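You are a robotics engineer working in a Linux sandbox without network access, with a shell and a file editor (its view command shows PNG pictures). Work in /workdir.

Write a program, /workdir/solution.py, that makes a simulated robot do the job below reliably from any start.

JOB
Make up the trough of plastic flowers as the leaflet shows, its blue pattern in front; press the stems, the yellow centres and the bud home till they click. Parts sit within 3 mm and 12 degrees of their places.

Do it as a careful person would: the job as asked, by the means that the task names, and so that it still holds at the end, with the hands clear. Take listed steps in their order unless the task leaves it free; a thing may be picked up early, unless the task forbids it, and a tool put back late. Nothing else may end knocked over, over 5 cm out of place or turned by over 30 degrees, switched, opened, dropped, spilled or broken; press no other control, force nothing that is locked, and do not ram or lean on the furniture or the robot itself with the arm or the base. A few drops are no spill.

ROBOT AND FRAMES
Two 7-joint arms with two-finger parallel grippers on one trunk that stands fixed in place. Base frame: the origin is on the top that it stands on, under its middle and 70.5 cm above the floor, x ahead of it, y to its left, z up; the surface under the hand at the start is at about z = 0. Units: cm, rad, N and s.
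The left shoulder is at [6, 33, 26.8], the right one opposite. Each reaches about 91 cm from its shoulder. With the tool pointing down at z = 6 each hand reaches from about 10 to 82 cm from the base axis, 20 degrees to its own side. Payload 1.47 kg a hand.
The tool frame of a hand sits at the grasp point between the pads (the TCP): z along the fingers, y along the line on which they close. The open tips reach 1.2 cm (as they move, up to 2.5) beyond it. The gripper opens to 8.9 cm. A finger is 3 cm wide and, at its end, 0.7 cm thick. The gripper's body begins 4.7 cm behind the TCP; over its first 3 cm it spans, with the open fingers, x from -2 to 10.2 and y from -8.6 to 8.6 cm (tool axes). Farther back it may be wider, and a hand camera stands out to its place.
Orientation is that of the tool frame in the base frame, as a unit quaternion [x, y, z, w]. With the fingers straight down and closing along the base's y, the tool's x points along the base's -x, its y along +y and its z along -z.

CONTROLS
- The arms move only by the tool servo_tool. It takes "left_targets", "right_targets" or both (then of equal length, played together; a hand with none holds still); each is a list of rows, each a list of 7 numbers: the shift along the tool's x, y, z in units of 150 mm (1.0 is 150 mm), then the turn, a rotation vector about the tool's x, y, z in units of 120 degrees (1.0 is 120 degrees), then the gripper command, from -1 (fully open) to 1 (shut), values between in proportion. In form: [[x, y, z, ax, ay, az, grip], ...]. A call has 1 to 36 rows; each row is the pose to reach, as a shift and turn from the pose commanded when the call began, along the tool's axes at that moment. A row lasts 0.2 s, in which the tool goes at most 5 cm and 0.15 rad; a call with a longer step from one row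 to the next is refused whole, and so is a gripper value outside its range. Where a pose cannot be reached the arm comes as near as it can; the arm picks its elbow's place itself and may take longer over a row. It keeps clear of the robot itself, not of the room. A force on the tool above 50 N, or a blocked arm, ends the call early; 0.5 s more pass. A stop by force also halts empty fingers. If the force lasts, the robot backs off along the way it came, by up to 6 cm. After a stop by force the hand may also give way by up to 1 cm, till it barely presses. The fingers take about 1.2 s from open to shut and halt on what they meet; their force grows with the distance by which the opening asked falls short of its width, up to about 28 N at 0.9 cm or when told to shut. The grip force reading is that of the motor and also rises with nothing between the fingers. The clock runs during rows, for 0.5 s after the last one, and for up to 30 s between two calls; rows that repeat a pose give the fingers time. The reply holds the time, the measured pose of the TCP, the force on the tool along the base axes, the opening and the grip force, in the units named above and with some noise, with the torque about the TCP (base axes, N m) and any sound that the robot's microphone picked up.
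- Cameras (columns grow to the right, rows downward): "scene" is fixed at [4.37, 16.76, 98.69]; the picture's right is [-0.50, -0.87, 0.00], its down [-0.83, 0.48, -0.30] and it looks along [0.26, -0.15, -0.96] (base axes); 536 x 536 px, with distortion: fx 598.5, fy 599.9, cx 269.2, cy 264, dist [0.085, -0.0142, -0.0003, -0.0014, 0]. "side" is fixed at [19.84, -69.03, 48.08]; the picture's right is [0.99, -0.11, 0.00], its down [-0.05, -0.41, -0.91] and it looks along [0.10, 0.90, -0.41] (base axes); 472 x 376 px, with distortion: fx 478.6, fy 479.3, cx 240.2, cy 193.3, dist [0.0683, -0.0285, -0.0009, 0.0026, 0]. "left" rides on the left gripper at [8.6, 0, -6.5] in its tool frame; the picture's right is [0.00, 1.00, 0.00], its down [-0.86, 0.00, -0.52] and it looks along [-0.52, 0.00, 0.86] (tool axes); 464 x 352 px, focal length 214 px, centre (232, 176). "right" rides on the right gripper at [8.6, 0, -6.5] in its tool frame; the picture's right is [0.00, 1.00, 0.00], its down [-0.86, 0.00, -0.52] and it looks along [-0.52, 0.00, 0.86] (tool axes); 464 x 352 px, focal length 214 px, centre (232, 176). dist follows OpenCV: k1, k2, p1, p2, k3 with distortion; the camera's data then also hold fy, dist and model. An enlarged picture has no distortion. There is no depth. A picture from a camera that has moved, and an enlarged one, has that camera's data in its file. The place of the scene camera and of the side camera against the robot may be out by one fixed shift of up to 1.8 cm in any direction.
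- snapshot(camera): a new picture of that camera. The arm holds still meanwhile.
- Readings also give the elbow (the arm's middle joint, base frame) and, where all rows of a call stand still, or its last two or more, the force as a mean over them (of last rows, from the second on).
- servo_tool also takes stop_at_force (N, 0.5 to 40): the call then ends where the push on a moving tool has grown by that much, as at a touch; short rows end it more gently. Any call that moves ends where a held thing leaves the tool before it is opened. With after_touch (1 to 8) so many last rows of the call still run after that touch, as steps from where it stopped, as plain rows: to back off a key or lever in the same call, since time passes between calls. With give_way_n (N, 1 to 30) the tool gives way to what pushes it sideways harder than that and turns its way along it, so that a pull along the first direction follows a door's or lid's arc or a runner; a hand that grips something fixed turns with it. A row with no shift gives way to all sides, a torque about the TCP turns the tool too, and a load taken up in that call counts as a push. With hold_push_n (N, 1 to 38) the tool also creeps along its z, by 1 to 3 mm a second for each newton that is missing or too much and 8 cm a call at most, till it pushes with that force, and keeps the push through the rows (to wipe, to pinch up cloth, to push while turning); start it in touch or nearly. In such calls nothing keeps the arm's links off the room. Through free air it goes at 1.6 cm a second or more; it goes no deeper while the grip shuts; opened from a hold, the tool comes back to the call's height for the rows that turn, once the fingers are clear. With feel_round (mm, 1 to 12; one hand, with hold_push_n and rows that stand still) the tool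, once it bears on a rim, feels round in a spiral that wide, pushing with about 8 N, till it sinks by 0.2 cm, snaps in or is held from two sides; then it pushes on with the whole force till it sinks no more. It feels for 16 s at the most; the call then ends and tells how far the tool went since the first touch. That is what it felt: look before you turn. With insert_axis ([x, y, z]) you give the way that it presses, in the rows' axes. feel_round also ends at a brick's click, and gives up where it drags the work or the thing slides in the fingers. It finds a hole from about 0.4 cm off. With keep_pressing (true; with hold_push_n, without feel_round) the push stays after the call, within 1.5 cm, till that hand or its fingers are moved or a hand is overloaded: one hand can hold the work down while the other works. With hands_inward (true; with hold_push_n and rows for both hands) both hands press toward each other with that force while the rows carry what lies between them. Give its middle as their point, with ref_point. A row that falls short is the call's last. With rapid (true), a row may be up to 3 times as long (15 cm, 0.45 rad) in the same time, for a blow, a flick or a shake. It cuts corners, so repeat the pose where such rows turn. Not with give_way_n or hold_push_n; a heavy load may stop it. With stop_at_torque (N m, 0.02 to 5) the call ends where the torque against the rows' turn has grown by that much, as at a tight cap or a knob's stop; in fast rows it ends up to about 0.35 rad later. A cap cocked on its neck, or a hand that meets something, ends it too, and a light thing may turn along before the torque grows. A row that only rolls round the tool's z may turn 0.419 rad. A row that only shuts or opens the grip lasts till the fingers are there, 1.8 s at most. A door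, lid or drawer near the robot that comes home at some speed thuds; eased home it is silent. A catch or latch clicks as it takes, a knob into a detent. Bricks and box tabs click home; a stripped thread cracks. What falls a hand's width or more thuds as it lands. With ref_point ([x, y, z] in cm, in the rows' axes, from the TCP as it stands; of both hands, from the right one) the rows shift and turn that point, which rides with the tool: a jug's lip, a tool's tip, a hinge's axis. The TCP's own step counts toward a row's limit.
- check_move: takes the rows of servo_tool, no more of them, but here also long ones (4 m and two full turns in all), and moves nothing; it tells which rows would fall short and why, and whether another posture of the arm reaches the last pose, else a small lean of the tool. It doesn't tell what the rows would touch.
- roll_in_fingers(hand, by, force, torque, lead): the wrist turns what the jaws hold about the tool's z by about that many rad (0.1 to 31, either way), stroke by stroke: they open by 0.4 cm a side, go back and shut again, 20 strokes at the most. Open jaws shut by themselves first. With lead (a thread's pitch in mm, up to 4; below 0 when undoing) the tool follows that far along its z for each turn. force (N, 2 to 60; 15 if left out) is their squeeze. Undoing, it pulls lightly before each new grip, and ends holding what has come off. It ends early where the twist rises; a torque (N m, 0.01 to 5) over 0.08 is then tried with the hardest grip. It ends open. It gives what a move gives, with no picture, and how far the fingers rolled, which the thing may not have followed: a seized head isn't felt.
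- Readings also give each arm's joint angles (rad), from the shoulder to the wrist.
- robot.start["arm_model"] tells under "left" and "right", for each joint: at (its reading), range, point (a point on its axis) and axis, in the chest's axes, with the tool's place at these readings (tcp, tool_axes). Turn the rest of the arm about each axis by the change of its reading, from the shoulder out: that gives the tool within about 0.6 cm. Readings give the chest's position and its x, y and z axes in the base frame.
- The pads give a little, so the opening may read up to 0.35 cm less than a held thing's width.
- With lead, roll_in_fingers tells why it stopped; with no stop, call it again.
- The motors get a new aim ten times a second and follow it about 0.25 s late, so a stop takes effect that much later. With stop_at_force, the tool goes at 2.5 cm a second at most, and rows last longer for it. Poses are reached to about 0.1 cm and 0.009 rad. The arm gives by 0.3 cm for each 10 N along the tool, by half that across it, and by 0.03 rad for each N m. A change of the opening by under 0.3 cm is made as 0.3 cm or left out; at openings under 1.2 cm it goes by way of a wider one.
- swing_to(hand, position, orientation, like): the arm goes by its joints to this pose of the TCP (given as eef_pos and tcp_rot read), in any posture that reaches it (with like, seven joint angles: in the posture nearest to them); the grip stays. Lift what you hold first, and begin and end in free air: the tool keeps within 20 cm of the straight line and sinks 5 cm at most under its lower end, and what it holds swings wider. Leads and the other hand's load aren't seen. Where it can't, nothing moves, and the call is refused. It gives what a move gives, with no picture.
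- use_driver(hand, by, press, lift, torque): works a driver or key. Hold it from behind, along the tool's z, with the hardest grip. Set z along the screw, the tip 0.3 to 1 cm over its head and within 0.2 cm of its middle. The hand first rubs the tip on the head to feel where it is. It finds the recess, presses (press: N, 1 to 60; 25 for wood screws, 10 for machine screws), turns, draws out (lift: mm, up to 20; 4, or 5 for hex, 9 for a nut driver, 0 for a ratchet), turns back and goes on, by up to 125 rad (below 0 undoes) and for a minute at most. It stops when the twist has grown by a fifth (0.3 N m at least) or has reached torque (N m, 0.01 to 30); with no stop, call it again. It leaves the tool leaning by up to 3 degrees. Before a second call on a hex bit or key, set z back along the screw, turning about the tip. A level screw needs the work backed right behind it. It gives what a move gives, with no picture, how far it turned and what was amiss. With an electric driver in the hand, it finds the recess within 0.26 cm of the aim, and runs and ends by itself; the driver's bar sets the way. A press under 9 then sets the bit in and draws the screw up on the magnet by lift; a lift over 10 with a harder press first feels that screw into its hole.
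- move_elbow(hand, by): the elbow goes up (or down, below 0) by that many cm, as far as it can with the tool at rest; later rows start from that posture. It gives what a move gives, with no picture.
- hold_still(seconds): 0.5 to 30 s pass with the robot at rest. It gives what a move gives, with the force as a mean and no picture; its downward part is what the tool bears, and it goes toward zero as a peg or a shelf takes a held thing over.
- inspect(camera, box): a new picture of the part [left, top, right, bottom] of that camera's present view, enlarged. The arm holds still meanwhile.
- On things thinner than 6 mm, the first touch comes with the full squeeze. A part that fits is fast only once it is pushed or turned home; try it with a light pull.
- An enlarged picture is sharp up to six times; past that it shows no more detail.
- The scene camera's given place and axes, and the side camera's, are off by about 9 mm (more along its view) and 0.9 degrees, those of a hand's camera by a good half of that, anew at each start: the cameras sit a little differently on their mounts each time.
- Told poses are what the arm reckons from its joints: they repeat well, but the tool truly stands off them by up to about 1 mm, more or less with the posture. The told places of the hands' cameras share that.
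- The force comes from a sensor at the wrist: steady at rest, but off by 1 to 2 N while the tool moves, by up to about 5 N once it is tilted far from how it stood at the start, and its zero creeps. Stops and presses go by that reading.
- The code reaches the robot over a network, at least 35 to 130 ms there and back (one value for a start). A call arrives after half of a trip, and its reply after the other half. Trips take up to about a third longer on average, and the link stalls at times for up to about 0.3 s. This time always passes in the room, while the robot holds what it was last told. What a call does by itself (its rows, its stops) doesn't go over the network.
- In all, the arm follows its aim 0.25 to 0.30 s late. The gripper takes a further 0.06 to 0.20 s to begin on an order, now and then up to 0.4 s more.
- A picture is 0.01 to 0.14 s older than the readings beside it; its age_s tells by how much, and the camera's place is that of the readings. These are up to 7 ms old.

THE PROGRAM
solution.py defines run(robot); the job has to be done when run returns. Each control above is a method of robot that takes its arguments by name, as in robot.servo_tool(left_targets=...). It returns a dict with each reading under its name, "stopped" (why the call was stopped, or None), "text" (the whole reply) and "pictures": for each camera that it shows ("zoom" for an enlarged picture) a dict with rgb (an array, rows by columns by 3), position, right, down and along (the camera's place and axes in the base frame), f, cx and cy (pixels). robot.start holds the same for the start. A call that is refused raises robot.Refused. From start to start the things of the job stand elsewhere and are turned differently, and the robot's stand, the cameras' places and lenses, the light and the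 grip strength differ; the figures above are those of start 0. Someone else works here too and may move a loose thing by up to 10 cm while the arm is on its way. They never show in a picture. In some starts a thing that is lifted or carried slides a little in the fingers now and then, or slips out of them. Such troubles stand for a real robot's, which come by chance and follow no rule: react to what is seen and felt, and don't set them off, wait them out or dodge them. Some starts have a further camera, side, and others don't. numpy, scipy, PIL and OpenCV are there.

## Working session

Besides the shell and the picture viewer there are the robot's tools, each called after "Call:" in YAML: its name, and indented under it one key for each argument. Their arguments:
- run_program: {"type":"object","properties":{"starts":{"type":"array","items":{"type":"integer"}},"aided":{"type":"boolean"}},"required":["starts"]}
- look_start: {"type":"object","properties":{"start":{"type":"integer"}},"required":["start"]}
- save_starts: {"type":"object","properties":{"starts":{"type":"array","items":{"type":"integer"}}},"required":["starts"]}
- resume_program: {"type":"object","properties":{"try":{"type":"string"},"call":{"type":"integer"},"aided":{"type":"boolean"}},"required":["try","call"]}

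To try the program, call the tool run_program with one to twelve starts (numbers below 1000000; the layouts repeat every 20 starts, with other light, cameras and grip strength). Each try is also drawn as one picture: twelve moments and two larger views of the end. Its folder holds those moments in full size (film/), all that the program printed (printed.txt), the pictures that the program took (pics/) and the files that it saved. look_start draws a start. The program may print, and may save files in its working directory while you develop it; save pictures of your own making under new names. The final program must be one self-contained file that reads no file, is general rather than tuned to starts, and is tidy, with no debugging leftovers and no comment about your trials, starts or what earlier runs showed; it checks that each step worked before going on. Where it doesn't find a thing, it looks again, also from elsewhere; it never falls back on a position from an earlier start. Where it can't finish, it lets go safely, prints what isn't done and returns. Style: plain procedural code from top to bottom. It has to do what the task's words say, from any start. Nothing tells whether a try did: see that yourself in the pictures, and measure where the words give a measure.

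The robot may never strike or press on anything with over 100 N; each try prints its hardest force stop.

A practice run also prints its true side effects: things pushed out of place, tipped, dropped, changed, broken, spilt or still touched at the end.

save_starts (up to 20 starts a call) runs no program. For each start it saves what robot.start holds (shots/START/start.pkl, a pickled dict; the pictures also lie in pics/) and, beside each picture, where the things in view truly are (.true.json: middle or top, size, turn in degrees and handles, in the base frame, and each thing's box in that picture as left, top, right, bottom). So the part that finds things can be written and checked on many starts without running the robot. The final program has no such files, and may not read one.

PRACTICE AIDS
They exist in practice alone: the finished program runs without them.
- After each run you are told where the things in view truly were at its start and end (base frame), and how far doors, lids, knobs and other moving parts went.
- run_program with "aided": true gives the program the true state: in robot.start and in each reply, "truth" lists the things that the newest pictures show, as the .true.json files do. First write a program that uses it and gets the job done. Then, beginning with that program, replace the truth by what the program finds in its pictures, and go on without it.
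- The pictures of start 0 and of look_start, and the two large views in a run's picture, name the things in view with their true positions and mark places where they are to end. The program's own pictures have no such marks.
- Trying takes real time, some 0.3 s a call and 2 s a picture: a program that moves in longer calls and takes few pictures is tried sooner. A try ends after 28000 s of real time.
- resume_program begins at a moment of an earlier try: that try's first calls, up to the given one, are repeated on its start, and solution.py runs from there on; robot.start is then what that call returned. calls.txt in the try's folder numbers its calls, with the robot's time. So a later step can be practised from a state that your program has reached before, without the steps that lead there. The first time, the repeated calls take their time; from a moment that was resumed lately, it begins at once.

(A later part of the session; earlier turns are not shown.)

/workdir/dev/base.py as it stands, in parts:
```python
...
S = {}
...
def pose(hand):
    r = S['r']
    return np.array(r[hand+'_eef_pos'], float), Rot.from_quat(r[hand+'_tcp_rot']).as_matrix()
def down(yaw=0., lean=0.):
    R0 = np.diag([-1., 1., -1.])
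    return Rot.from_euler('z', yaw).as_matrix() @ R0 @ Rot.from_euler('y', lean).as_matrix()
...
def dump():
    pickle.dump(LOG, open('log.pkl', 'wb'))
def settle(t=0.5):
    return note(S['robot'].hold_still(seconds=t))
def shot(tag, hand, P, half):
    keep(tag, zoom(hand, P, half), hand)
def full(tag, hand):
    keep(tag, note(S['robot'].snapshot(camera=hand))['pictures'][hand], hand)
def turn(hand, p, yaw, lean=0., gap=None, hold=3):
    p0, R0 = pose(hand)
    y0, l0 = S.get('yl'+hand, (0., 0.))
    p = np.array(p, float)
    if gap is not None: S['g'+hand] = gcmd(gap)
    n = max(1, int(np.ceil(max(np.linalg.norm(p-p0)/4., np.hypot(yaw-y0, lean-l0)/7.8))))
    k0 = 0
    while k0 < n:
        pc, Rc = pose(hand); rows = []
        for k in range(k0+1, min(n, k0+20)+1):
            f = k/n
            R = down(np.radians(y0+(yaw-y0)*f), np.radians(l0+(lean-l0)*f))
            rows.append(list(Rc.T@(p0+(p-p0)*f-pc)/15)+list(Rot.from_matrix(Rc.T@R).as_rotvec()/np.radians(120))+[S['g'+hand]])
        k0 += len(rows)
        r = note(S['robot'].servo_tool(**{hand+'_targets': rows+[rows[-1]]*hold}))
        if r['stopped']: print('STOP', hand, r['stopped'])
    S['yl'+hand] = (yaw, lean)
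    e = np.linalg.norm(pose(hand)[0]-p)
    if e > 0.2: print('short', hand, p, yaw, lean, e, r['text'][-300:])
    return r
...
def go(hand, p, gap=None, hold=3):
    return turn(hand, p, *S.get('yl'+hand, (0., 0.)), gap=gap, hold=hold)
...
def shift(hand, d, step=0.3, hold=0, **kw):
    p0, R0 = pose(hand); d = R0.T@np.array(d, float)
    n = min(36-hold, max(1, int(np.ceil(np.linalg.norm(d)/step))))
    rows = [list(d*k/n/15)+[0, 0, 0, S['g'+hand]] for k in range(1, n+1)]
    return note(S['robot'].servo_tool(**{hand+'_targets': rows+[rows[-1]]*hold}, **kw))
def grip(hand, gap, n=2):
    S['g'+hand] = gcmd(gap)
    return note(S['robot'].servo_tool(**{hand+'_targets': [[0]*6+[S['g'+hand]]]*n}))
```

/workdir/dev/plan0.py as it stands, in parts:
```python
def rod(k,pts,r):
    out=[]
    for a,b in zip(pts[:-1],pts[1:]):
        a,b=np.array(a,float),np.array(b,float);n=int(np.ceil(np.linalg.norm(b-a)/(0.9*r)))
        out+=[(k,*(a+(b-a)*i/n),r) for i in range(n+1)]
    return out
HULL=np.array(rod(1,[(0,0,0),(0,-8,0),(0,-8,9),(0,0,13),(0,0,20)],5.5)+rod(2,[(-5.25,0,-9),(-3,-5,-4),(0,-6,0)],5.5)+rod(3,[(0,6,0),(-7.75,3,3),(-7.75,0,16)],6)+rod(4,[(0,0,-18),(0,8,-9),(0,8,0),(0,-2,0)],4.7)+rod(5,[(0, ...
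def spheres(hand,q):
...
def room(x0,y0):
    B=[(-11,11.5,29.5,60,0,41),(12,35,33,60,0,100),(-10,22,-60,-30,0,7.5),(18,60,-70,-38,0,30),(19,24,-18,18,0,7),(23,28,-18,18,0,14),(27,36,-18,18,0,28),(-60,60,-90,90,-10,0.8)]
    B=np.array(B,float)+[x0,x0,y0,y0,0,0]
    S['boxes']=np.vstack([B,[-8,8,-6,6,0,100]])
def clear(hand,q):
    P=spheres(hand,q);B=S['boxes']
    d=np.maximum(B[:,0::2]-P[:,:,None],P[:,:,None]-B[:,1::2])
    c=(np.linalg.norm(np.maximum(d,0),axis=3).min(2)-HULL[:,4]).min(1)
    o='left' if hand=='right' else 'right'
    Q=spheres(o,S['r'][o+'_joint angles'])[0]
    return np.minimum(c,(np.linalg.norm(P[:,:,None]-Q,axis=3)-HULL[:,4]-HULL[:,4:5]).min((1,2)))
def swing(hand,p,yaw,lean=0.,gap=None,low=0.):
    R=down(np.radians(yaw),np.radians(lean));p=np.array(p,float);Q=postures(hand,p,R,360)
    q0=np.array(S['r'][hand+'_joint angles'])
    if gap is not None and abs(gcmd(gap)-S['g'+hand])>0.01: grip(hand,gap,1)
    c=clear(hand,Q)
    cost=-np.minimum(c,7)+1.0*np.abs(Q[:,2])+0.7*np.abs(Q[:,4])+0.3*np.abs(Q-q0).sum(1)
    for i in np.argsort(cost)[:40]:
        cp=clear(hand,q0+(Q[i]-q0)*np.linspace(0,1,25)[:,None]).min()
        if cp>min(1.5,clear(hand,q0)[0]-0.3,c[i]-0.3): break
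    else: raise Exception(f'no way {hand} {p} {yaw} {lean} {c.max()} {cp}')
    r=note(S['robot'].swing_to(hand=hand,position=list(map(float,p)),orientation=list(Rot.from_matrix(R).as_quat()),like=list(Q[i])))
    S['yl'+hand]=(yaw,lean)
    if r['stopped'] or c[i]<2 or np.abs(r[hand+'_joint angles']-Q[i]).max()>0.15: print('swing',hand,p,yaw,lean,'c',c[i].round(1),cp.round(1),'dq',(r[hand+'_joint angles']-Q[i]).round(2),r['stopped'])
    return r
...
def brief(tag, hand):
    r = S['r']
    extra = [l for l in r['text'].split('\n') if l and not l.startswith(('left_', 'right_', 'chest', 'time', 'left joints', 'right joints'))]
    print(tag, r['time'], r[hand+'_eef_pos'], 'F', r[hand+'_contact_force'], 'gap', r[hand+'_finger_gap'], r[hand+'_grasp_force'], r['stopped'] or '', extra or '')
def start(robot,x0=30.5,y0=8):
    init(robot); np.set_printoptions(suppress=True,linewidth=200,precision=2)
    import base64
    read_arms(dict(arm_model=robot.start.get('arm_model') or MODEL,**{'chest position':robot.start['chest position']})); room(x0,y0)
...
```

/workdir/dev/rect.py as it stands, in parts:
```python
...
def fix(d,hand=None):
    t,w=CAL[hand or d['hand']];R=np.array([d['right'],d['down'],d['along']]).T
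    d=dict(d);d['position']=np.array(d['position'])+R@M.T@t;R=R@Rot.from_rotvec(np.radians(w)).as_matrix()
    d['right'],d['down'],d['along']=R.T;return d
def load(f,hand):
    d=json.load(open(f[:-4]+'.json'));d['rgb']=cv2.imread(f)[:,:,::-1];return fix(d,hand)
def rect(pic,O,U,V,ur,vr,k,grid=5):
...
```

View /workdir/dev/v.png

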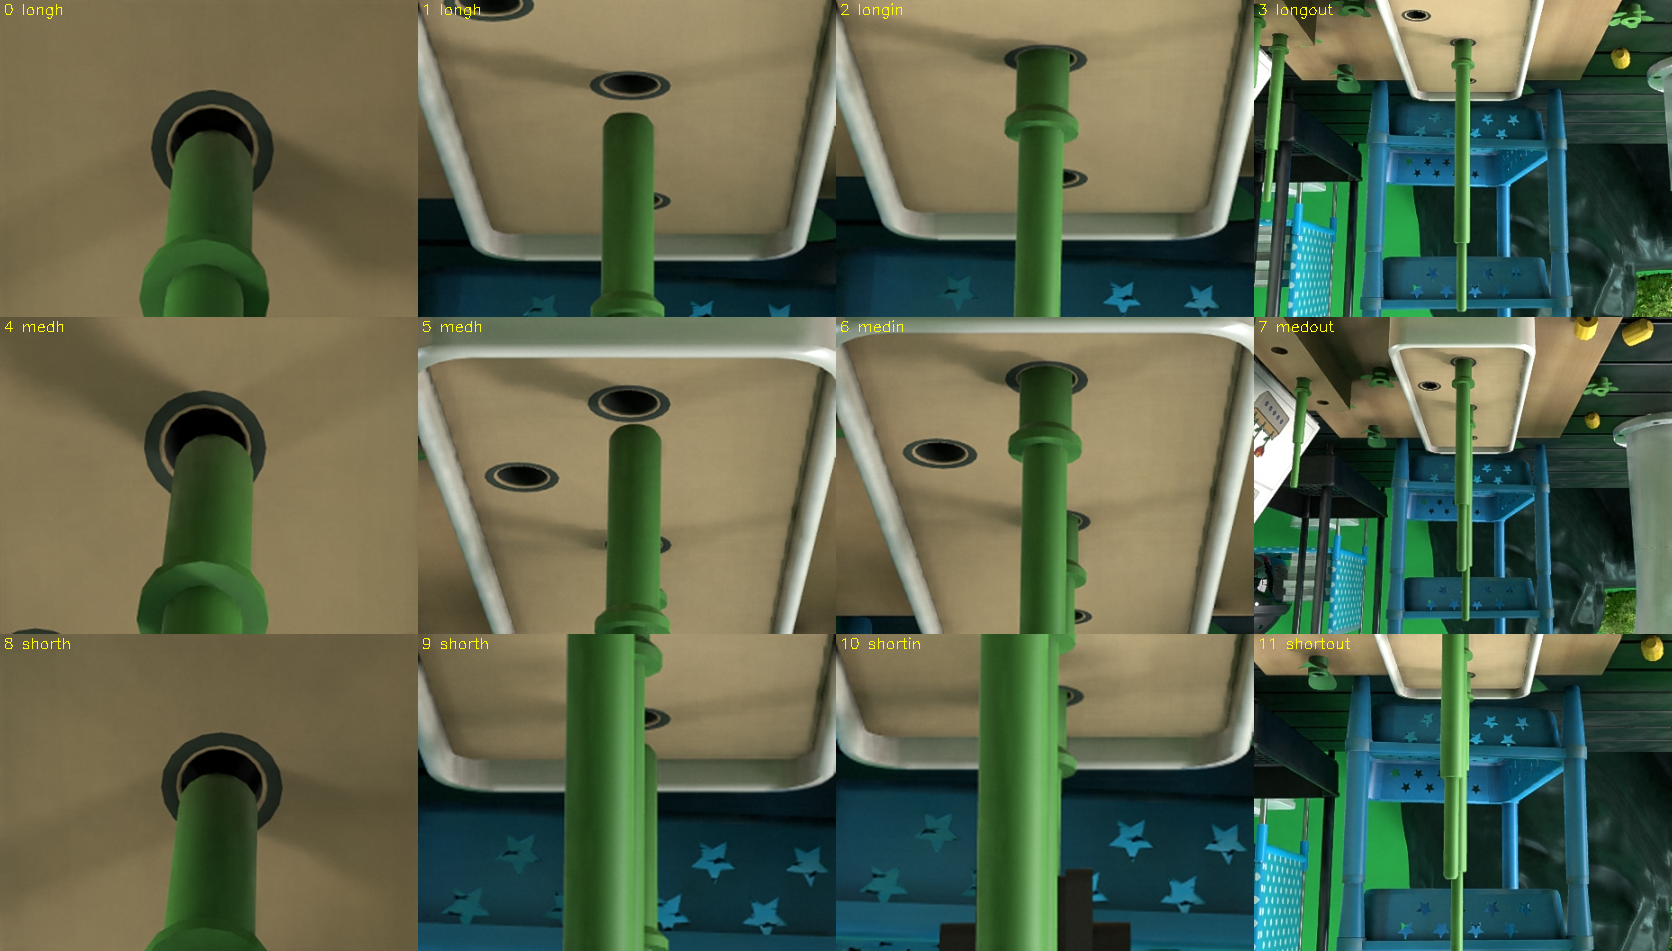

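```bash
cd /workdir; sed -i "s/if e > 0.2: print('short', hand, p, yaw, lean, e, r\['text'\]\[-300:\])/if e > 0.2: print('short', hand, p, yaw, lean, round(e,2))/" dev/base.py
python - <<'E'
import sys;sys.path.insert(0,'dev')
from rect import *
import pickle
L=pickle.load(open('runs/010_start0/log.pkl','rb'))
d=fix(L[9]);a=rect(d,[0,0,1.0],[0,1,0],[1,0,0],(40,-20),(50,10),16,grid=2)
d=fix(L[15]);b=rect(d,[0,0,1.0],[0,1,0],[1,0,0],(40,-20),(50,10),16,grid=2)
cv2.imwrite('dev/v.png',np.hstack([a,b]))
E
```

```text
(no output)
```

View /workdir/dev/v.png

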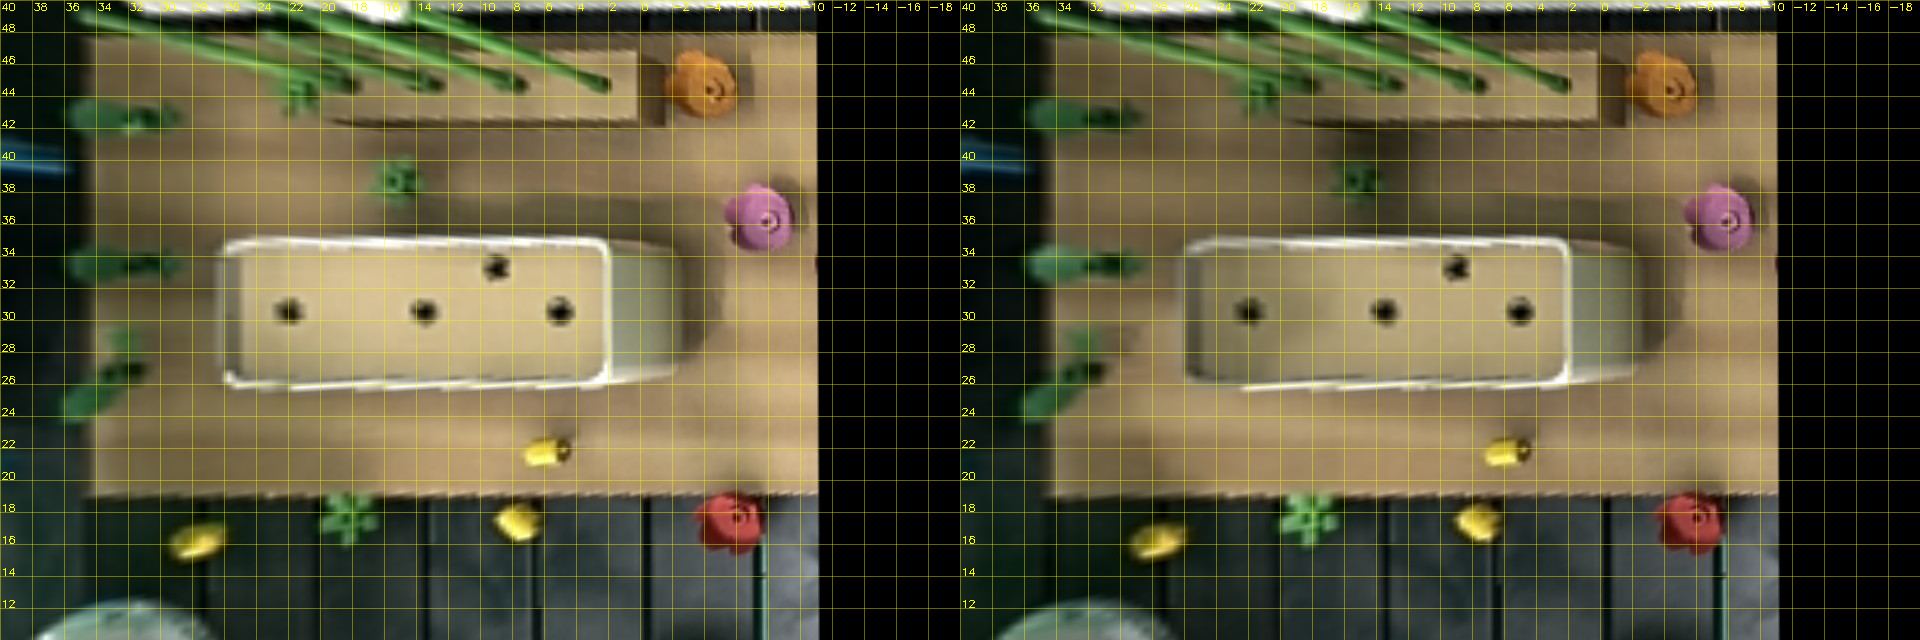

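```bash
cd /workdir; cat > dev/t7.py <<'E'
def attempt(f,*a,**k):
    try: return f(*a,**k)
    except Exception as e: print('FAIL',str(e)[:120])
def present(name,hand,depth,half,yaws=(90,135,180,225)):
    Rr='right'
    for yaw,lean in [(y,0) for y in yaws]+[(90,50)]:
        R=down(np.radians(yaw),np.radians(lean)); P=np.array([30,0,30.])
        if attempt(swing,hand,P-R[:,2]*depth,yaw,lean):
            settle(); shot(f'{name}_side',Rr,P,half)
def run(robot):
    start(robot); L='left'; Rr='right'
    try:
        swing(Rr,[30,-28,40],-90); swing(Rr,[30,-14,20],-90,90); settle()
        swing(L,[30,20,30],180)
        full('trolley',Rr); shot('trolley',Rr,[30,37,20],24)
        for name,P,yaw,gap,close,half in (('leaf',[42.5,30.5,1.4],90,4,0,4),('calyx',[17.7,18.4,0.6],180,5,0,2.2),('centre',[21.8,5.3,1.6],90,4.5,0,1.8),('large',[33.5,-14.8,2],180,7.5,0,3.8),('small',[36.1,-8.1,1.8],180,5.5,0,2.7)):
            if name=='large':
                swing(Rr,[30,-35,40],-90,0)
            grip(L,8.9,1)
            n=0
            for y,l in ((180,30),(90,30),(135,-10),(225,-10),(90,-15),(180,-20),(270,-15),(45,-10)):
                if n<5 and attempt(watch,L,P,19,y,l,up=-8): settle(); shot(name+'_table',L,P,half); n+=1
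            z0={'calyx':0}.get(name,0.8)
            P=np.array([P[0]+.03,P[1]-.04,z0+0.25+2.45])
            if not attempt(swing,L,P+[0,0,12],yaw,gap=gap): continue
            go(L,P+[0,0,3]); shift(L,[0,0,-3],step=0.3,stop_at_force=4); brief(name+' down',L); shot(name+'_pre',L,P-[0,0,2],half)
            for g in np.arange(gap-0.6,0.5,-0.35):
                grip(L,g,1)
                r=S['r']; print('   ',round(g,2),r['left_finger_gap'],r['left_grasp_force'],r['left_contact_force'])
                if r['left_finger_gap']>g+0.6: break
            shift(L,[0,0,12],step=2,hold=2); brief(name+' up',L); shot(name+'_own',L,P+[0,0,10],half)
            if name in('large','small'):
                swing(L,[30,10,35],180); swing(Rr,[30,-14,20],-90,90)
            else: go(L,[P[0],P[1],30])
            present(name,L,2.0,half)
            shot(name+'_own',L,pose(L)[0]+2*pose(L)[1][:,2],half)
            if name in('large','small'):
                swing(L,[30,10,35],180); swing(Rr,[30,-35,40],-90,0)
            swing(L,[P[0],P[1],28],yaw); swing(L,P+[0,0,10],yaw); go(L,P+[0,0,1]); shift(L,[0,0,-1],step=0.2,stop_at_force=3); grip(L,gap,1); brief(name+' back',L); go(L,P+[0,0,12]); go(L,[P[0],P[1],28])
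    finally: dump()
E
cat dev/base.py dev/kin1.py dev/plan0.py dev/t7.py > solution.py; python dev/dry.py | grep -v '^    ' | cut -c1-150
```

```text
swing left [36.05 30.5  10.34] 180 30 c 1.2 1.2 dq [ 0. -0. -0.  0. -0. -0.  0.] None
swing left [42.5  36.95 10.34] 90 30 c -5.0 -5.0 dq [ 0.16  0.   -0.16 -0.    0.    0.   -0.  ] None
swing left [43.07 31.07 12.39] 225 -10 c -2.2 -2.5 dq [-0.  0.  0.  0. -0. -0.  0.] None
leaf down 32.599999999999994 [np.float64(42.53), np.float64(30.46), np.float64(3.5)] F [0.0, 0.0, 0.0] gap 4.0 0.1  
leaf up 41.00000000000002 [np.float64(42.53), np.float64(30.46), np.float64(15.5)] F [0.0, 0.0, 0.0] gap 0.599999999999999 0.1  
swing left [42.53 30.46 13.5 ] 90 0.0 c -0.9 -0.9 dq [-0. -0.  0. -0.  0.  0. -0.] None
leaf back 67.80000000000003 [np.float64(42.53), np.float64(30.46), np.float64(3.5)] F [0.0, 0.0, 0.0] gap 4.0 0.1  
FAIL no way left [11.25 18.4   9.54] 180 30 5.012670058218196 -3.8
swing left [17.7  24.85  9.54] 90 30 c -4.8 -5.0 dq [ 0.  0. -0. -0. -0.  0.  0.] None
calyx down 95.00000000000004 [np.float64(17.73), np.float64(18.36), np.float64(2.7)] F [0.0, 0.0, 0.0] gap 5.0 0.1  
calyx up 105.50000000000007 [np.float64(17.73), np.float64(18.36), np.float64(14.7)] F [0.0, 0.0, 0.0] gap 0.5500000000000044 0.1  
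FAIL no way left [30.  0. 32.] 90 0 8.72393053976291 -2.433014399813877
FAIL no way left [30.  0. 32.] 135 0 8.72393053976291 -1.5363181549335851
FAIL no way left [30.  0. 32.] 180 0 8.72393053976291 -2.434627376226743
FAIL no way left [30.  0. 32.] 225 0 8.72393053976291 -1.529233214975314
calyx back 120.30000000000008 [np.float64(17.73), np.float64(18.36), np.float64(2.7)] F [0.0, 0.0, 0.0] gap 5.0 0.1  
swing left [15.35  5.3  10.54] 180 30 c -5.0 -5.1 dq [ 0. -0. -0. -0.  0.  0. -0.] None
centre down 147.50000000000006 [np.float64(21.83), np.float64(5.26), np.float64(3.5)] F [0.0, 0.0, 0.0] gap 4.5 0.1  
centre up 156.59999999999994 [np.float64(21.83), np.float64(5.26), np.float64(15.5)] F [0.0, 0.0, 0.0] gap 0.7499999999999989 0.1  
centre back 183.39999999999992 [np.float64(21.83), np.float64(5.26), np.float64(3.5)] F [0.0, 0.0, 0.0] gap 4.5 0.1  
swing left [ 27.05 -14.8   10.94] 180 30 c -0.7 -0.9 dq [ 0.01  0.   -0.01  0.    0.   -0.   -0.  ] None
large down 213.59999999999988 [np.float64(33.53), np.float64(-14.84), np.float64(3.5)] F [0.0, 0.0, 0.0] gap 7.5 0.1  
large up 228.99999999999966 [np.float64(33.53), np.float64(-14.84), np.float64(15.5)] F [0.0, 0.0, 0.0] gap 0.600000000000007 0.1  
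large back 265.89999999999964 [np.float64(33.53), np.float64(-14.84), np.float64(3.5)] F [0.0, 0.0, 0.0] gap 7.5 0.1  
small down 293.09999999999957 [np.float64(36.13), np.float64(-8.14), np.float64(3.5)] F [0.0, 0.0, 0.0] gap 5.5 0.1  
small up 304.29999999999944 [np.float64(36.13), np.float64(-8.14), np.float64(15.5)] F [0.0, 0.0, 0.0] gap 0.7000000000000047 0.1  
small back 341.1999999999994 [np.float64(36.13), np.float64(-8.14), np.float64(3.5)] F [0.0, 0.0, 0.0] gap 5.5 0.1  
```

```bash
cd /workdir; python - <<'E'
s=open('dev/plan0.py').read()
s=s.replace("+rod(6,[(4,0,-12),(8.9,0,-7.5)],2.5))","+rod(6,[(4,0,-12),(8.9,0,-7.5)],2.5)+rod(6,[(0,-4,1),(0,-6,-4),(0,6,-4),(0,4,1)],2))")
s=s.replace("(-60,60,-90,90,-10,0.8)]","(-60,60,-90,90,-10,0.8),(-4.1,4.1,-10.8,10.8,0,7.6),(12.7,14.3,-8.5,8,0,20)]")
s=s.replace("if cp>min(1.5,clear(hand,q0)[0]-0.3,c[i]-0.3): break","if c[i]>0.3 and cp>min(1.0,clear(hand,q0)[0]-0.2,c[i]-0.2): break")
s=s.replace("else: raise Exception(f'no way","else:\n        if low==0 and c.max()>0.3:\n            p0,R0=pose(hand); y0,l0=S.get('yl'+hand,(0,0))\n            if p0[2]<30: swing(hand,[p0[0],p0[1],32],y0,l0,low=1)\n            if p[2]<30: swing(hand,[p[0],p[1],32],yaw,lean,low=1)\n            return swing(hand,p,yaw,lean,low=1)\n        raise Exception(f'no way")
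open('dev/plan0.py','w').write(s)
s=open('dev/t7.py').read()
s=s.replace("swing(L,[P[0],P[1],28],yaw); swing(L,P+[0,0,10],yaw);","swing(L,P+[0,0,12],yaw);").replace("('leaf',[42.5,30.5,1.4],90,4,0,4)","('leaf',[42.5,30.5,1.4],90,4,0,4)")
open('dev/t7.py','w').write(s)
E
cat dev/base.py dev/kin1.py dev/plan0.py dev/t7.py > solution.py; python dev/dry.py | grep -v '^    ' | cut -c1-150
```

```text
FAIL no way left [36.05 30.5  10.34] 180 30 -0.9999999999851852 -0.9999999999851923
FAIL no way left [42.5  36.95 10.34] 90 30 -5.0 -5.0
swing left [43.07 29.93 12.39] 135 -10 c 0.5 0.5 dq [ 0.  0. -0.  0. -0. -0.  0.] None
FAIL no way left [43.07 31.07 12.39] 225 -10 -0.30346641118667605 -4.7
FAIL no way left [42.5  28.74 12.28] 90 -15 -0.1897543505669339 -1.1199056864532215
swing left [45.2 30.5 32. ] 180 -20 c 1.0 1.0 dq [-0. -0. -0. -0.  0.  0. -0.] None
swing left [45.2  30.5  12.08] 180 -20 c 0.8 0.6 dq [-0. -0. -0. -0.  0.  0. -0.] None
FAIL no way left [42.5  32.26 12.28] 270 -15 -4.499999999994209 -4.7
swing left [45.2 30.5 32. ] 180 -20 c 0.6 0.5 dq [-0. -0. -0. -0.  0.  0. -0.] None
FAIL no way left [41.93 29.93 32.  ] 45 -10 1.818185036949302 -6.0
swing left [42.53 30.46 32.  ] 90 0.0 c 0.9 0.6 dq [-0. -0. -0. -0.  0.  0. -0.] None
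FAIL no way left [42.53 30.46 15.5 ] 90 0.0 2.0599220958879787 -6.0
FAIL no way left [11.25 18.4  32.  ] 180 30 4.52140871321252 -6.0
FAIL no way left [17.7  24.85  9.54] 90 30 -3.173073597249214 -6.0
FAIL no way left [18.27 17.83 32.  ] 135 -10 7.635742065510961 -6.0
FAIL no way left [18.27 18.97 32.  ] 225 -10 8.72393053976291 -6.0
FAIL no way left [17.7  16.64 32.  ] 90 -15 5.590959282214321 -6.0
FAIL no way left [20.4 18.4 32. ] 180 -20 8.72393053976291 -6.0
FAIL no way left [17.7  20.16 32.  ] 270 -15 4.535791139359781 -6.0
FAIL no way left [17.13 17.83 32.  ] 45 -10 2.6232865723688814 -6.0
FAIL no way left [17.73 18.36 32.  ] 180 0.0 8.72393053976291 -6.0
FAIL no way left [15.35  5.3  10.54] 180 30 -5.0 -6.0
FAIL no way left [21.8  11.75 10.54] 90 30 0.15631152948090143 -6.0
FAIL no way left [22.37  4.73 32.  ] 135 -10 8.067186402923785 -6.0
FAIL no way left [22.37  5.87 32.  ] 225 -10 8.72393053976291 -6.0
FAIL no way left [21.8   3.54 32.  ] 90 -15 5.79999999999888 -6.0
FAIL no way left [24.5  5.3 32. ] 180 -20 8.72393053976291 -6.0
FAIL no way left [21.8   7.06 32.  ] 270 -15 6.076643312333832 -6.0
FAIL no way left [21.23  4.73 32.  ] 45 -10 3.6117752231992917 -6.0
FAIL no way left [21.83  5.26 32.  ] 90 0.0 5.83000000000122 -6.0
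FAIL no way left [ 27.05 -14.8   32.  ] 180 30 2.8876748402844967 -2.700790861578981
FAIL no way left [33.5  -8.35 32.  ] 90 30 8.72393053976291 -6.0
swing left [ 34.07 -15.37  32.  ] 135 -10 c 0.5 0.5 dq [-0. -0. -0.  0.  0.  0.  0.] None
FAIL no way left [ 34.07 -15.37  12.99] 135 -10 3.975427921874746 -6.0
FAIL no way left [ 34.07 -14.23  32.  ] 225 -10 7.541440597300102 0.12922973182836728
FAIL no way left [ 33.5  -16.56  32.  ] 90 -15 -0.9869707789365298 -6.0
swing left [ 36.2 -14.8  32. ] 180 -20 c 0.9 0.5 dq [-0. -0. -0.  0.  0.  0.  0.] None
FAIL no way left [ 36.2  -14.8   12.68] 180 -20 3.3152832706635706 -6.0
FAIL no way left [ 33.5  -13.04  32.  ] 270 -15 8.16997454220547 -6.0
swing left [ 32.93 -15.37  32.  ] 45 -10 c 0.3 0.3 dq [-0.  0. -0.  0.  0.  0.  0.] None
FAIL no way left [ 32.93 -15.37  12.99] 45 -10 3.9754279218769604 -6.0
FAIL no way left [ 33.53 -14.84  32.  ] 180 0.0 3.7228987822901027 -5.0
FAIL no way left [29.65 -8.1  32.  ] 180 30 4.421535106905617 -6.0
FAIL no way left [36.1  -1.65 10.74] 90 30 -0.8999999999987551 -6.0
swing left [36.67 -8.67 32.  ] 135 -10 c 0.9 0.4 dq [ 0.  0.  0. -0. -0. -0. -0.] None
FAIL no way left [36.67 -8.67 12.79] 135 -10 2.769475018956368 -6.0
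FAIL no way left [36.67 -7.53 12.79] 225 -10 -2.5 -6.0
swing left [36.1  -9.86 32.  ] 90 -15 c 0.8 0.8 dq [ 0.  0.  0. -0. -0. -0. -0.] None
FAIL no way left [36.1  -9.86 12.68] 90 -15 5.948374070502773 -6.0
swing left [38.8 -8.1 32. ] 180 -20 c 0.9 0.8 dq [-0. -0. -0.  0.  0.  0.  0.] None
FAIL no way left [38.8  -8.1  12.48] 180 -20 1.426510180896694 -6.0
FAIL no way left [36.1  -6.34 32.  ] 270 -15 8.72393053976291 -6.0
swing left [35.53 -8.67 32.  ] 45 -10 c 0.8 0.8 dq [-0. -0. -0.  0.  0.  0.  0.] None
FAIL no way left [35.53 -8.67 12.79] 45 -10 3.119226576719897 -5.0
swing left [36.13 -8.14 32.  ] 180 0.0 c 0.9 0.8 dq [-0. -0. -0.  0.  0.  0.  0.] None
FAIL no way left [36.13 -8.14 15.5 ] 180 0.0 5.193504014039687 -3.3335761936280504
```

```bash
mkdir -p /workdir/src; cd /workdir/src; cat > 00_head.py <<'E'
"""Make up the trough of plastic flowers as the leaflet shows.

Units are cm, N and degrees (joint angles in rad). A pose is a 4 x 4 matrix.
The file runs from the bottom layer up: poses, the arms, the shapes of the
parts, clearance and moves, seeing, handling, and last the job itself.
"""
import cv2
import numpy as np
from scipy import ndimage
from scipy.optimize import least_squares
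from scipy.spatial import cKDTree
from scipy.spatial.distance import cdist
from scipy.spatial.transform import Rotation

HANDS = ('left', 'right')
UP = np.array([0., 0., 1.])
NOW = {}      # the robot, its latest readings and the place of the bench
ARMS = {}     # per hand: joints, camera mount, opening and load
THINGS = []   # what has been found: dicts with kind, colour and pose


class Trouble(Exception):
    """A step did not work out; the caller may try it anew."""


# ---------------------------------------------------------------- poses

def frame(place=(0, 0, 0), axes=np.eye(3)):
    pose = np.eye(4)
    pose[:3, :3], pose[:3, 3] = axes, place
    return pose


def turned(axis, degrees):
    return frame(axes=Rotation.from_euler(axis, degrees, degrees=True).as_matrix())


def shifted(pose, by):
    return frame(pose[:3, 3] + by, pose[:3, :3])


def inv(pose):
    return frame(-pose[:3, :3].T @ pose[:3, 3], pose[:3, :3].T)


def carry(pose, points):
    return np.asarray(points, float) @ pose[:3, :3].T + pose[:3, 3]


def unit(vectors):
    return vectors / (np.linalg.norm(vectors, axis=-1, keepdims=True) + 1e-12)


def apart(a, b):
    """Distance and angle between two poses."""
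    step = inv(a) @ b
    return np.linalg.norm(step[:3, 3]), np.degrees(Rotation.from_matrix(step[:3, :3]).magnitude())


def tilt(pose):
    return np.degrees(np.arccos(np.clip(pose[2, 2], -1, 1)))


def heading(pose):
    return np.degrees(np.arctan2(pose[1, 0] - pose[0, 1], pose[0, 0] + pose[1, 1]))


def wrapped(degrees, period=360.):
    return (degrees + period / 2) % period - period / 2


def downward(yaw, lean=0., roll=0.):
    """Tool pointing down with its camera toward yaw; lean raises the camera."""
    return turned('z', yaw) @ turned('x', 180) @ turned('y', lean) @ turned('x', roll)

E
cat > 10_arms.py <<'E'

# ---------------------------------------------------------------- the arms

UPPER_ARM = np.array([5.25, 0, 29.3])
FOREARM = np.array([-7.75, 0, 34.25])
WRIST = np.array([-7.6, 0, 24.68])
WIDEST = 8.9


def about_z(angle):
    c, s, o = np.cos(angle), np.sin(angle), np.zeros(len(angle))
    return np.stack([c, -s, o, s, c, o, o, o, o + 1], -1).reshape(-1, 3, 3)


def about_y(angle):
    c, s, o = np.cos(angle), np.sin(angle), np.zeros(len(angle))
    return np.stack([c, o, s, o, o + 1, o, -s, o, c], -1).reshape(-1, 3, 3)


def read_arms(start):
    for hand in HANDS:
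        model = start['arm_model'][hand]
        back, signs = np.eye(3), []
        for axis, at, k in zip(model['axis'], model['at'], (2, 1, 2, 1, 2, 1, 2)):
            signs.append(np.sign((back @ axis)[k]))
            back = back @ Rotation.from_rotvec(-at * unit(np.array(axis))).as_matrix()
        ARMS[hand] = dict(
            signs=np.array(signs), range=np.array(model['range']),
            shoulder=np.array(model['point'][0]) + start['chest position'],
            roll=np.radians(heading(back @ np.array(model['tool_axes']).T)),
            gap=start[hand + '_finger_gap'], load=None, mount=np.eye(4))


def links(hand, joints):
    """Origins and axes of the seven links, for each row of joint angles."""
    arm = ARMS[hand]
    t = np.atleast_2d(joints) * arm['signs']
    axes = [about_z(t[:, 0])]
    for k in range(1, 6):
        axes.append(axes[-1] @ (about_y if k % 2 else about_z)(t[:, k]))
    axes.append(axes[-1] @ about_z(t[:, 6] + arm['roll']))
    shoulder = np.tile(arm['shoulder'], (len(t), 1))
    elbow = shoulder + axes[2] @ UPPER_ARM
    wrist = elbow + axes[3] @ FOREARM
    origins = [shoulder, shoulder, elbow, elbow, wrist, wrist, wrist + axes[5] @ WRIST]
    return np.stack(origins, 1), np.stack(axes, 1)


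def tool_at(hand, joints):
    origins, axes = links(hand, joints)
    return frame(origins[0, 6], axes[0, 6])


def postures(hand, pose, count=240):
    """Joint angles that give this tool pose, sampled along the last joint."""
    arm = ARMS[hand]
    t7 = np.linspace(-3.0, 3.0, count)
    sixth = pose[:3, :3] @ about_z(-t7 - arm['roll'])
    line = pose[:3, 3] - sixth @ WRIST - arm['shoulder']
    span = np.linalg.norm(line, axis=1)
    a, b = np.linalg.norm(UPPER_ARM), np.linalg.norm(FOREARM)
    bend = (span ** 2 - a ** 2 - b ** 2) / (2 * a * b)
    t4 = np.arctan2(*UPPER_ARM[::2]) - np.arctan2(*FOREARM[::2]) + np.arccos(np.clip(bend, -1, 1))
    chord = UPPER_ARM + about_y(t4) @ FOREARM
    slant = np.arctan2(chord[:, 0], chord[:, 2])
    aim = about_z(np.arctan2(line[:, 1], line[:, 0])) @ about_y(np.arccos(line[:, 2] / span))
    y = np.einsum('nji,nj->ni', aim, sixth[:, :, 1])
    swivel = -np.cos(t4 - slant) * y[:, 2] / (np.sin(t4 - slant) * np.hypot(y[:, 0], y[:, 1]) + 1e-12)
    found = []
    for side in (1, -1):
        psi = np.arctan2(y[:, 1], y[:, 0]) + side * np.arccos(np.clip(swivel, -1, 1))
        third = aim @ about_z(psi) @ about_y(-slant)
        rest = np.swapaxes(third @ about_y(t4), 1, 2) @ sixth
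        t5, t6 = np.arctan2(-rest[:, 0, 1], rest[:, 1, 1]), np.arctan2(-rest[:, 2, 0], rest[:, 2, 2])
        for s in (1, -1):
            t1 = np.arctan2(s * third[:, 1, 2], s * third[:, 0, 2])
            t2 = s * np.arccos(np.clip(third[:, 2, 2], -1, 1))
            t3 = np.arctan2(s * third[:, 2, 1], -s * third[:, 2, 0])
            joints = np.stack([t1, t2, t3, t4, t5, t6, t7], 1) * arm['signs']
            inside = ((joints > arm['range'][:, 0] + 0.1) & (joints < arm['range'][:, 1] - 0.1)).all(1)
            found.append(joints[inside & (abs(bend) < 0.985) & (abs(swivel) < 1)])
    return np.concatenate(found)


def tip_reach(gap):
    """How far the finger tips stand beyond the tool point at this opening."""
    return np.sqrt(5.5 ** 2 - (gap / 2 - 0.9) ** 2) - 3.0


def chain(points, radius):
    """Balls (x, y, z, r) along a broken line."""
    balls = [[*points[0], radius]]
    for a, b in zip(points, points[1:]):
        count = int(np.ceil(np.linalg.norm(np.subtract(b, a)) / radius))
        balls += [[*p, radius] for p in np.linspace(a, b, count + 1)[1:]]
    return balls


ARM_HULL = [
    (1, chain([(0, 0, 0), (0, -8, 0), (0, -8, 9), (0, 0, 13), (0, 0, 20)], 5.5)),
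    (2, chain([(-5.25, 0, -9), (-3, -5, -4), (0, -6, 0)], 5.5)),
    (3, chain([(0, 6, 0), (-7.75, 3, 3), (-7.75, 0, 16)], 6.0)),
    (4, chain([(0, 0, -18), (0, 8, -9), (0, 8, 0), (0, -2, 0)], 4.8)),
    (5, chain([(0, 0, 0), (-7.6, 0, 0)], 5.3) + chain([(-7.6, 0, 4), (-7.6, 0, 9)], 4.6))]
ARM_LINK = np.array([k for k, balls in ARM_HULL for _ in balls])
ARM_BALLS = np.array([ball for _, balls in ARM_HULL for ball in balls], float)


def hand_balls(gap):
    """The gripper, its fingers and its camera as balls in the tool frame."""
    tip, y = tip_reach(gap), gap / 2
    half = chain([(x, y + 0.35, tip - z) for x, z in ((-1.15, 3.7), (-1.15, 0.36), (1.15, 0.36), (1.15, 3.7))], 0.36)
    half += chain([(0, y + 0.7, tip - 1.3), (0, y + 0.7, tip - 3.7)], 0.7)
    for x in (-0.6, 0.6):
        half += chain([(x, y + 1.3, tip - 4.9), (x, y + 2.8, tip - 6.0), (x / 3, 4.1 + 0.36 * gap, tip - 7.0)], 1.3)
        half += [[x, 1.1, -6.7, 2.2], [x, 3.3, -6.7, 2.2]]
    half += [[0, 0.7, -9.5, 3.4], [0, 2.2, -9.5, 3.4], [0, 1.5, -13, 4.0]]
    middle = [[-4.2, 0, -9, 2.3], [-4.2, 0, -11.3, 2.3], [8.9, 0, -7.0, 2.3], [6.2, 0, -10.2, 1.4]]
    return np.vstack([half, np.array(half) * [1, -1, 1, 1], middle])


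def arm_points(hand, joints):
    origins, axes = links(hand, joints)
    centres = ARM_BALLS[:, :3] * [1, 1 if hand == 'left' else -1, 1]
    return origins[:, ARM_LINK] + np.einsum('nkij,kj->nki', axes[:, ARM_LINK], centres)

E
cat > 30_move.py <<'E'

# ---------------------------------------------------------------- clearance

BOARD_TOP = 0.8
BOARD = np.array([[-11.5, 17.5], [-27, 27]])
# Zones round the board that the arms keep out of, from the trough's place on it.
KEEP_OUT = np.array([
    [[-11.5, 12], [29.3, 62], [0, 41.5]],    # trolley
    [[12, 37], [32, 65], [0, 110]],          # shelves
    [[-11, 23], [-60, -29.5], [0, 7.5]],     # mallet and box
    [[17, 60], [-70, -37], [0, 30]],         # cans and bottle
    [[18.7, 40], [-19, 19], [0, 4]],         # leaflet, leaning back
    [[20.5, 40], [-19, 19], [0, 8]],
    [[22.7, 40], [-19, 19], [0, 14]],
    [[26, 40], [-19, 19], [0, 21]],
    [[30, 40], [-19, 19], [0, 29]]], float)
POST = [[-8, 8.5], [-6, 6], [0, 110]]
FREE_AIR = 1.2


def surroundings(hand, without=()):
    """All that this hand's arm has to keep off: blocks, points of things, the robot."""
    bench = np.append(NOW['bench'], 0)[:, None]
    board = np.vstack([BOARD, [-5, BOARD_TOP]]) + bench
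    table = [[-10, 100], [-90, 120], [-5, 0]]
    held = [ARMS[h]['load'] for h in HANDS]
    points = [carry(t['pose'], SHAPES[t['kind']]['cloud']) for t in THINGS
              if not any(t is u for u in [*without, *held])]
    other = HANDS[hand == 'left']
    robot = [np.c_[arm_points(other, joints_now(other))[0], ARM_BALLS[:, 3]]]
    balls = hand_balls(WIDEST)[::4]
    robot.append(np.c_[carry(tool(other), balls[:, :3]), balls[:, 3] + 1.5])
    for h in HANDS:
        x, y, z = ARMS[h]['shoulder']
        robot.append(chain([(x, y, -2), (x, y, 0)], 6.6) + chain([(x, y, 4), (x, y, z - 6)], 5.0))
    return dict(blocks=np.concatenate([KEEP_OUT + bench, [POST, board, table]]),
                things=cKDTree(np.vstack(points + [[0, 0, -99]])), robot=np.vstack(robot),
                others=len(robot[0]) + len(robot[1]))


def room_at(points, radii, around, robot):
    """Least gap between each set of balls and the surroundings, up to 8 cm."""
    flat = points.reshape(-1, 3)
    gap = np.minimum(around['things'].query(flat, distance_upper_bound=9)[0], (cdist(flat, robot[:, :3]) - robot[:, 3]).min(1))
    for block in around['blocks']:
        gap = np.minimum(gap, np.linalg.norm(flat - np.clip(flat, block[:, 0], block[:, 1]), axis=1))
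    return np.minimum((gap.reshape(points.shape[:2]) - radii).min(1), 8)


def hand_room(poses, balls, around):
    poses = np.asarray(poses)
    points = np.einsum('nij,kj->nki', poses[:, :3, :3], balls[:, :3]) + poses[:, None, :3, 3]
    return room_at(points, balls[:, 3], around, around['robot'])


def arm_room(hand, joints, around):
    points, far = arm_points(hand, joints), ARM_LINK >= 4
    room = np.minimum(room_at(points[:, far], ARM_BALLS[far, 3], around, around['robot']),
                      room_at(points[:, ~far], ARM_BALLS[~far, 3], around, around['robot'][:around['others']]))
    place = links(hand, joints)
    ends = place[0][:, 6, None] + np.einsum('nij,kj->nki', place[1][:, 6], [[0, 0, -2], [0, 0, -9], [0, 0, -17], [8.9, 0, -7]])
    own = np.linalg.norm(ends[:, :, None] - points[:, None, ARM_LINK <= 2], axis=3) - 5.5 - np.array([3., 4.5, 4, 2])[:, None]
    return np.minimum(room, own.min((1, 2)))


def load_balls(thing, grasp):
    """Balls round a thing that is held; grasp is its pose in the tool frame."""
    cloud = SHAPES[thing['kind']]['cloud']
    cloud = cloud[np.unique(np.round(cloud / 0.7), axis=0, return_index=True)[1]]
    return np.c_[carry(grasp, cloud), np.full(len(cloud), 0.1)]


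def carried_balls(hand):
    arm = ARMS[hand]
    balls = hand_balls(NOW['read'][hand + '_finger_gap'])
    return balls if arm['load'] is None else np.vstack([balls, load_balls(arm['load'], arm['load']['grasp'])])


def best_postures(hand, poses, around):
    """Postures for the first pose, best first, from which the arm can follow all the poses."""
    first = postures(hand, poses[0], 120)
    if not len(first):
        return first, np.zeros(0)
    room, joints = arm_room(hand, first, around), first
    for pose in poses[1:]:
        following = postures(hand, pose, 480)
        if not len(following) or room.max() < 0.5:
            return first[:0], np.zeros(0)
        steps = cdist(joints, following)
        joints = following[steps.argmin(1)]
        room = np.where(steps.min(1) < 0.9, np.minimum(room, arm_room(hand, joints, around)), -1)
    cost = (1.5 * np.maximum(4 - room, 0) + abs(first[:, 2]) + 0.6 * abs(first[:, 4])
            + 0.15 * abs(first - joints_now(hand)).sum(1) + 3 * np.maximum(abs(first) - 2.7, 0)[:, ::2].sum(1))
    order = [i for i in np.argsort(cost) if room[i] > 0.5]
    return first[order], cost[order]


def find_way(hand, goal, around):
    """Postures that lead to the goal along straight, clear lines of the joints."""
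    start, balls = joints_now(hand), carried_balls(hand)

    def room(joints):
        origins, axes = links(hand, joints)
        poses = np.concatenate([axes[:, 6], origins[:, 6, :, None]], 2)
        return np.minimum(arm_room(hand, joints, around), hand_room(poses, balls, around)), origins[:, 6]

    ends = np.minimum(room(np.array([start, goal]))[0] - 0.25, FREE_AIR)

    def clear(a, b):
        count = int(np.ceil(abs((b - a) * [6, 6, 4, 4, 3, 3, 1.5]).max() * 5)) + 2
        for share in (np.linspace(0, 1, 7), np.linspace(0, 1, count)):
            joints = a + (b - a) * share[:, None]
            need = np.minimum(2.0, np.minimum(ends[0] + 6 * abs(joints - start).max(1), ends[1] + 6 * abs(joints - goal).max(1)))
            gap, path = room(joints)
            stray = np.linalg.norm(path - (path[0] + (path[-1] - path[0]) * share[:, None]), axis=1).max()
            if (gap < need).any() or stray > 15 or path[:, 2].min() < path[[0, -1], 2].min() - 3.5:
                return False
        return True

    if clear(start, goal):
        return [goal]
    chance = np.random.default_rng(0)
    stops = [start + (goal - start) * chance.choice([0, 0.25, 0.5, 0.75, 1], (240, 1))
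             + chance.normal(0, 1, (240, 7)) * chance.uniform(0.1, 0.6, (240, 1))]
    for end in (start, goal):
        for by in ([0, 0, 7], [0, 0, 15], [0, 0, 25], [0, -8, 10], [-6, 0, 12], [0, -15, 20]):
            near = postures(hand, shifted(tool_at(hand, end), by))
            stops.append(near[np.argsort(abs(near - end).sum(1))[:1]])
    stops = np.vstack(stops)
    limits = ARMS[hand]['range']
    stops = stops[((stops > limits[:, 0] + 0.12) & (stops < limits[:, 1] - 0.12)).all(1) & (stops[:, 3] < 2.7)]
    stops = stops[room(stops)[0] > 2.5]
    stops = stops[np.argsort(np.linalg.norm(stops - start, axis=1) + np.linalg.norm(stops - goal, axis=1))]
    outs, ins = [], []
    for stop in stops:
        leaves, arrives = clear(start, stop), clear(stop, goal)
        if leaves and arrives:
            return [stop, goal]
        outs += [stop] * leaves
        ins += [stop] * arrives
    pairs = sorted(((a, b) for a in outs for b in ins), key=lambda pair: np.linalg.norm(pair[0] - pair[1]))
    for a, b in pairs[:150]:
        if clear(a, b):
            return [a, b, goal]
    return None


# ---------------------------------------------------------------- moves

def order(control, **arguments):
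    """Call one of the robot's controls and keep its readings."""
    try:
        reply = getattr(NOW['robot'], control)(**arguments)
    except NOW['robot'].Refused as refusal:
        raise Trouble(f'{control} was refused: {refusal}') from None
    if 'left_eef_pos' in reply:
        NOW['read'] = reply
    return reply


def tool(hand):
    read = NOW['read']
    return frame(read[hand + '_eef_pos'], Rotation.from_quat(read[hand + '_tcp_rot']).as_matrix())


def joints_now(hand):
    return np.array(NOW['read'][hand + '_joint angles'], float)


def force(hand):
    return np.array(NOW['read'][hand + '_contact_force'], float)


def opening(hand):
    return NOW['read'][hand + '_finger_gap']


def servo(hand, step, pace=3.0, rest=0, **options):
    """Move by a step given in the tool frame, at most pace cm a row, then rest some rows."""
    shift, turn = step[:3, 3], Rotation.from_matrix(step[:3, :3]).as_rotvec()
    count = int(np.clip(np.ceil(max(np.linalg.norm(shift) / pace, np.linalg.norm(turn) / 0.1)), 1, 36 - rest))
    grip = float(np.clip(1 - 2 * ARMS[hand]['gap'] / WIDEST, -1, 1))
    rows = [[*(shift * k / count / 15), *(turn * k / count / np.radians(120)), grip]
            for k in [*range(1, count + 1), *[count] * rest]]
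    return order('servo_tool', **{hand + '_targets': np.array(rows).tolist()}, **options)


def slide(hand, by, **options):
    """Shift the tool by a vector given in the base frame."""
    return servo(hand, frame(tool(hand)[:3, :3].T @ by), **options)


def glide(hand, pose, rest=2, **options):
    """Go straight to a pose nearby."""
    return servo(hand, inv(tool(hand)) @ pose, rest=rest, **options)


def set_gap(hand, gap):
    ARMS[hand]['gap'] = float(np.clip(gap, 0, WIDEST))
    return servo(hand, np.eye(4))


def swing(hand, goals):
    """Go through free air to the first of these postures that there is a way to."""
    for goal in goals[:40:8]:
        way = find_way(hand, goal, surroundings(hand))
        if way is None:
            continue
        for joints in way:
            pose = tool_at(hand, joints)
            reply = order('swing_to', hand=hand, position=pose[:3, 3].tolist(), like=joints.tolist(),
                          orientation=Rotation.from_matrix(pose[:3, :3]).as_quat().tolist())
            if reply['stopped'] or apart(tool(hand), pose)[0] > 1:
                raise Trouble(f'the {hand} arm was stopped on its way')
        return
    raise Trouble(f'there is no free way for the {hand} arm')

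E
cd ..; python - <<'E'
import numpy as np
def tip(gap):
    a = np.arcsin(np.clip((3.5465-(8.89-gap)/2)/5.5, -1, 1))
    return 1.2+5.5*np.cos(a)-4.2039
for g in (0,2,4,6,8.89): print(g,tip(g),np.sqrt(5.5**2-(g/2-0.9)**2)-3)
E
```

```text
0 2.4222125817660656 2.4258639865002145
2 2.495163352062786 2.499090833947008
4 2.3846710304309804 2.3888774341229917
6 2.078786076278959 2.0833060108555337
8.89 1.199947969420398 1.205112959243782
```

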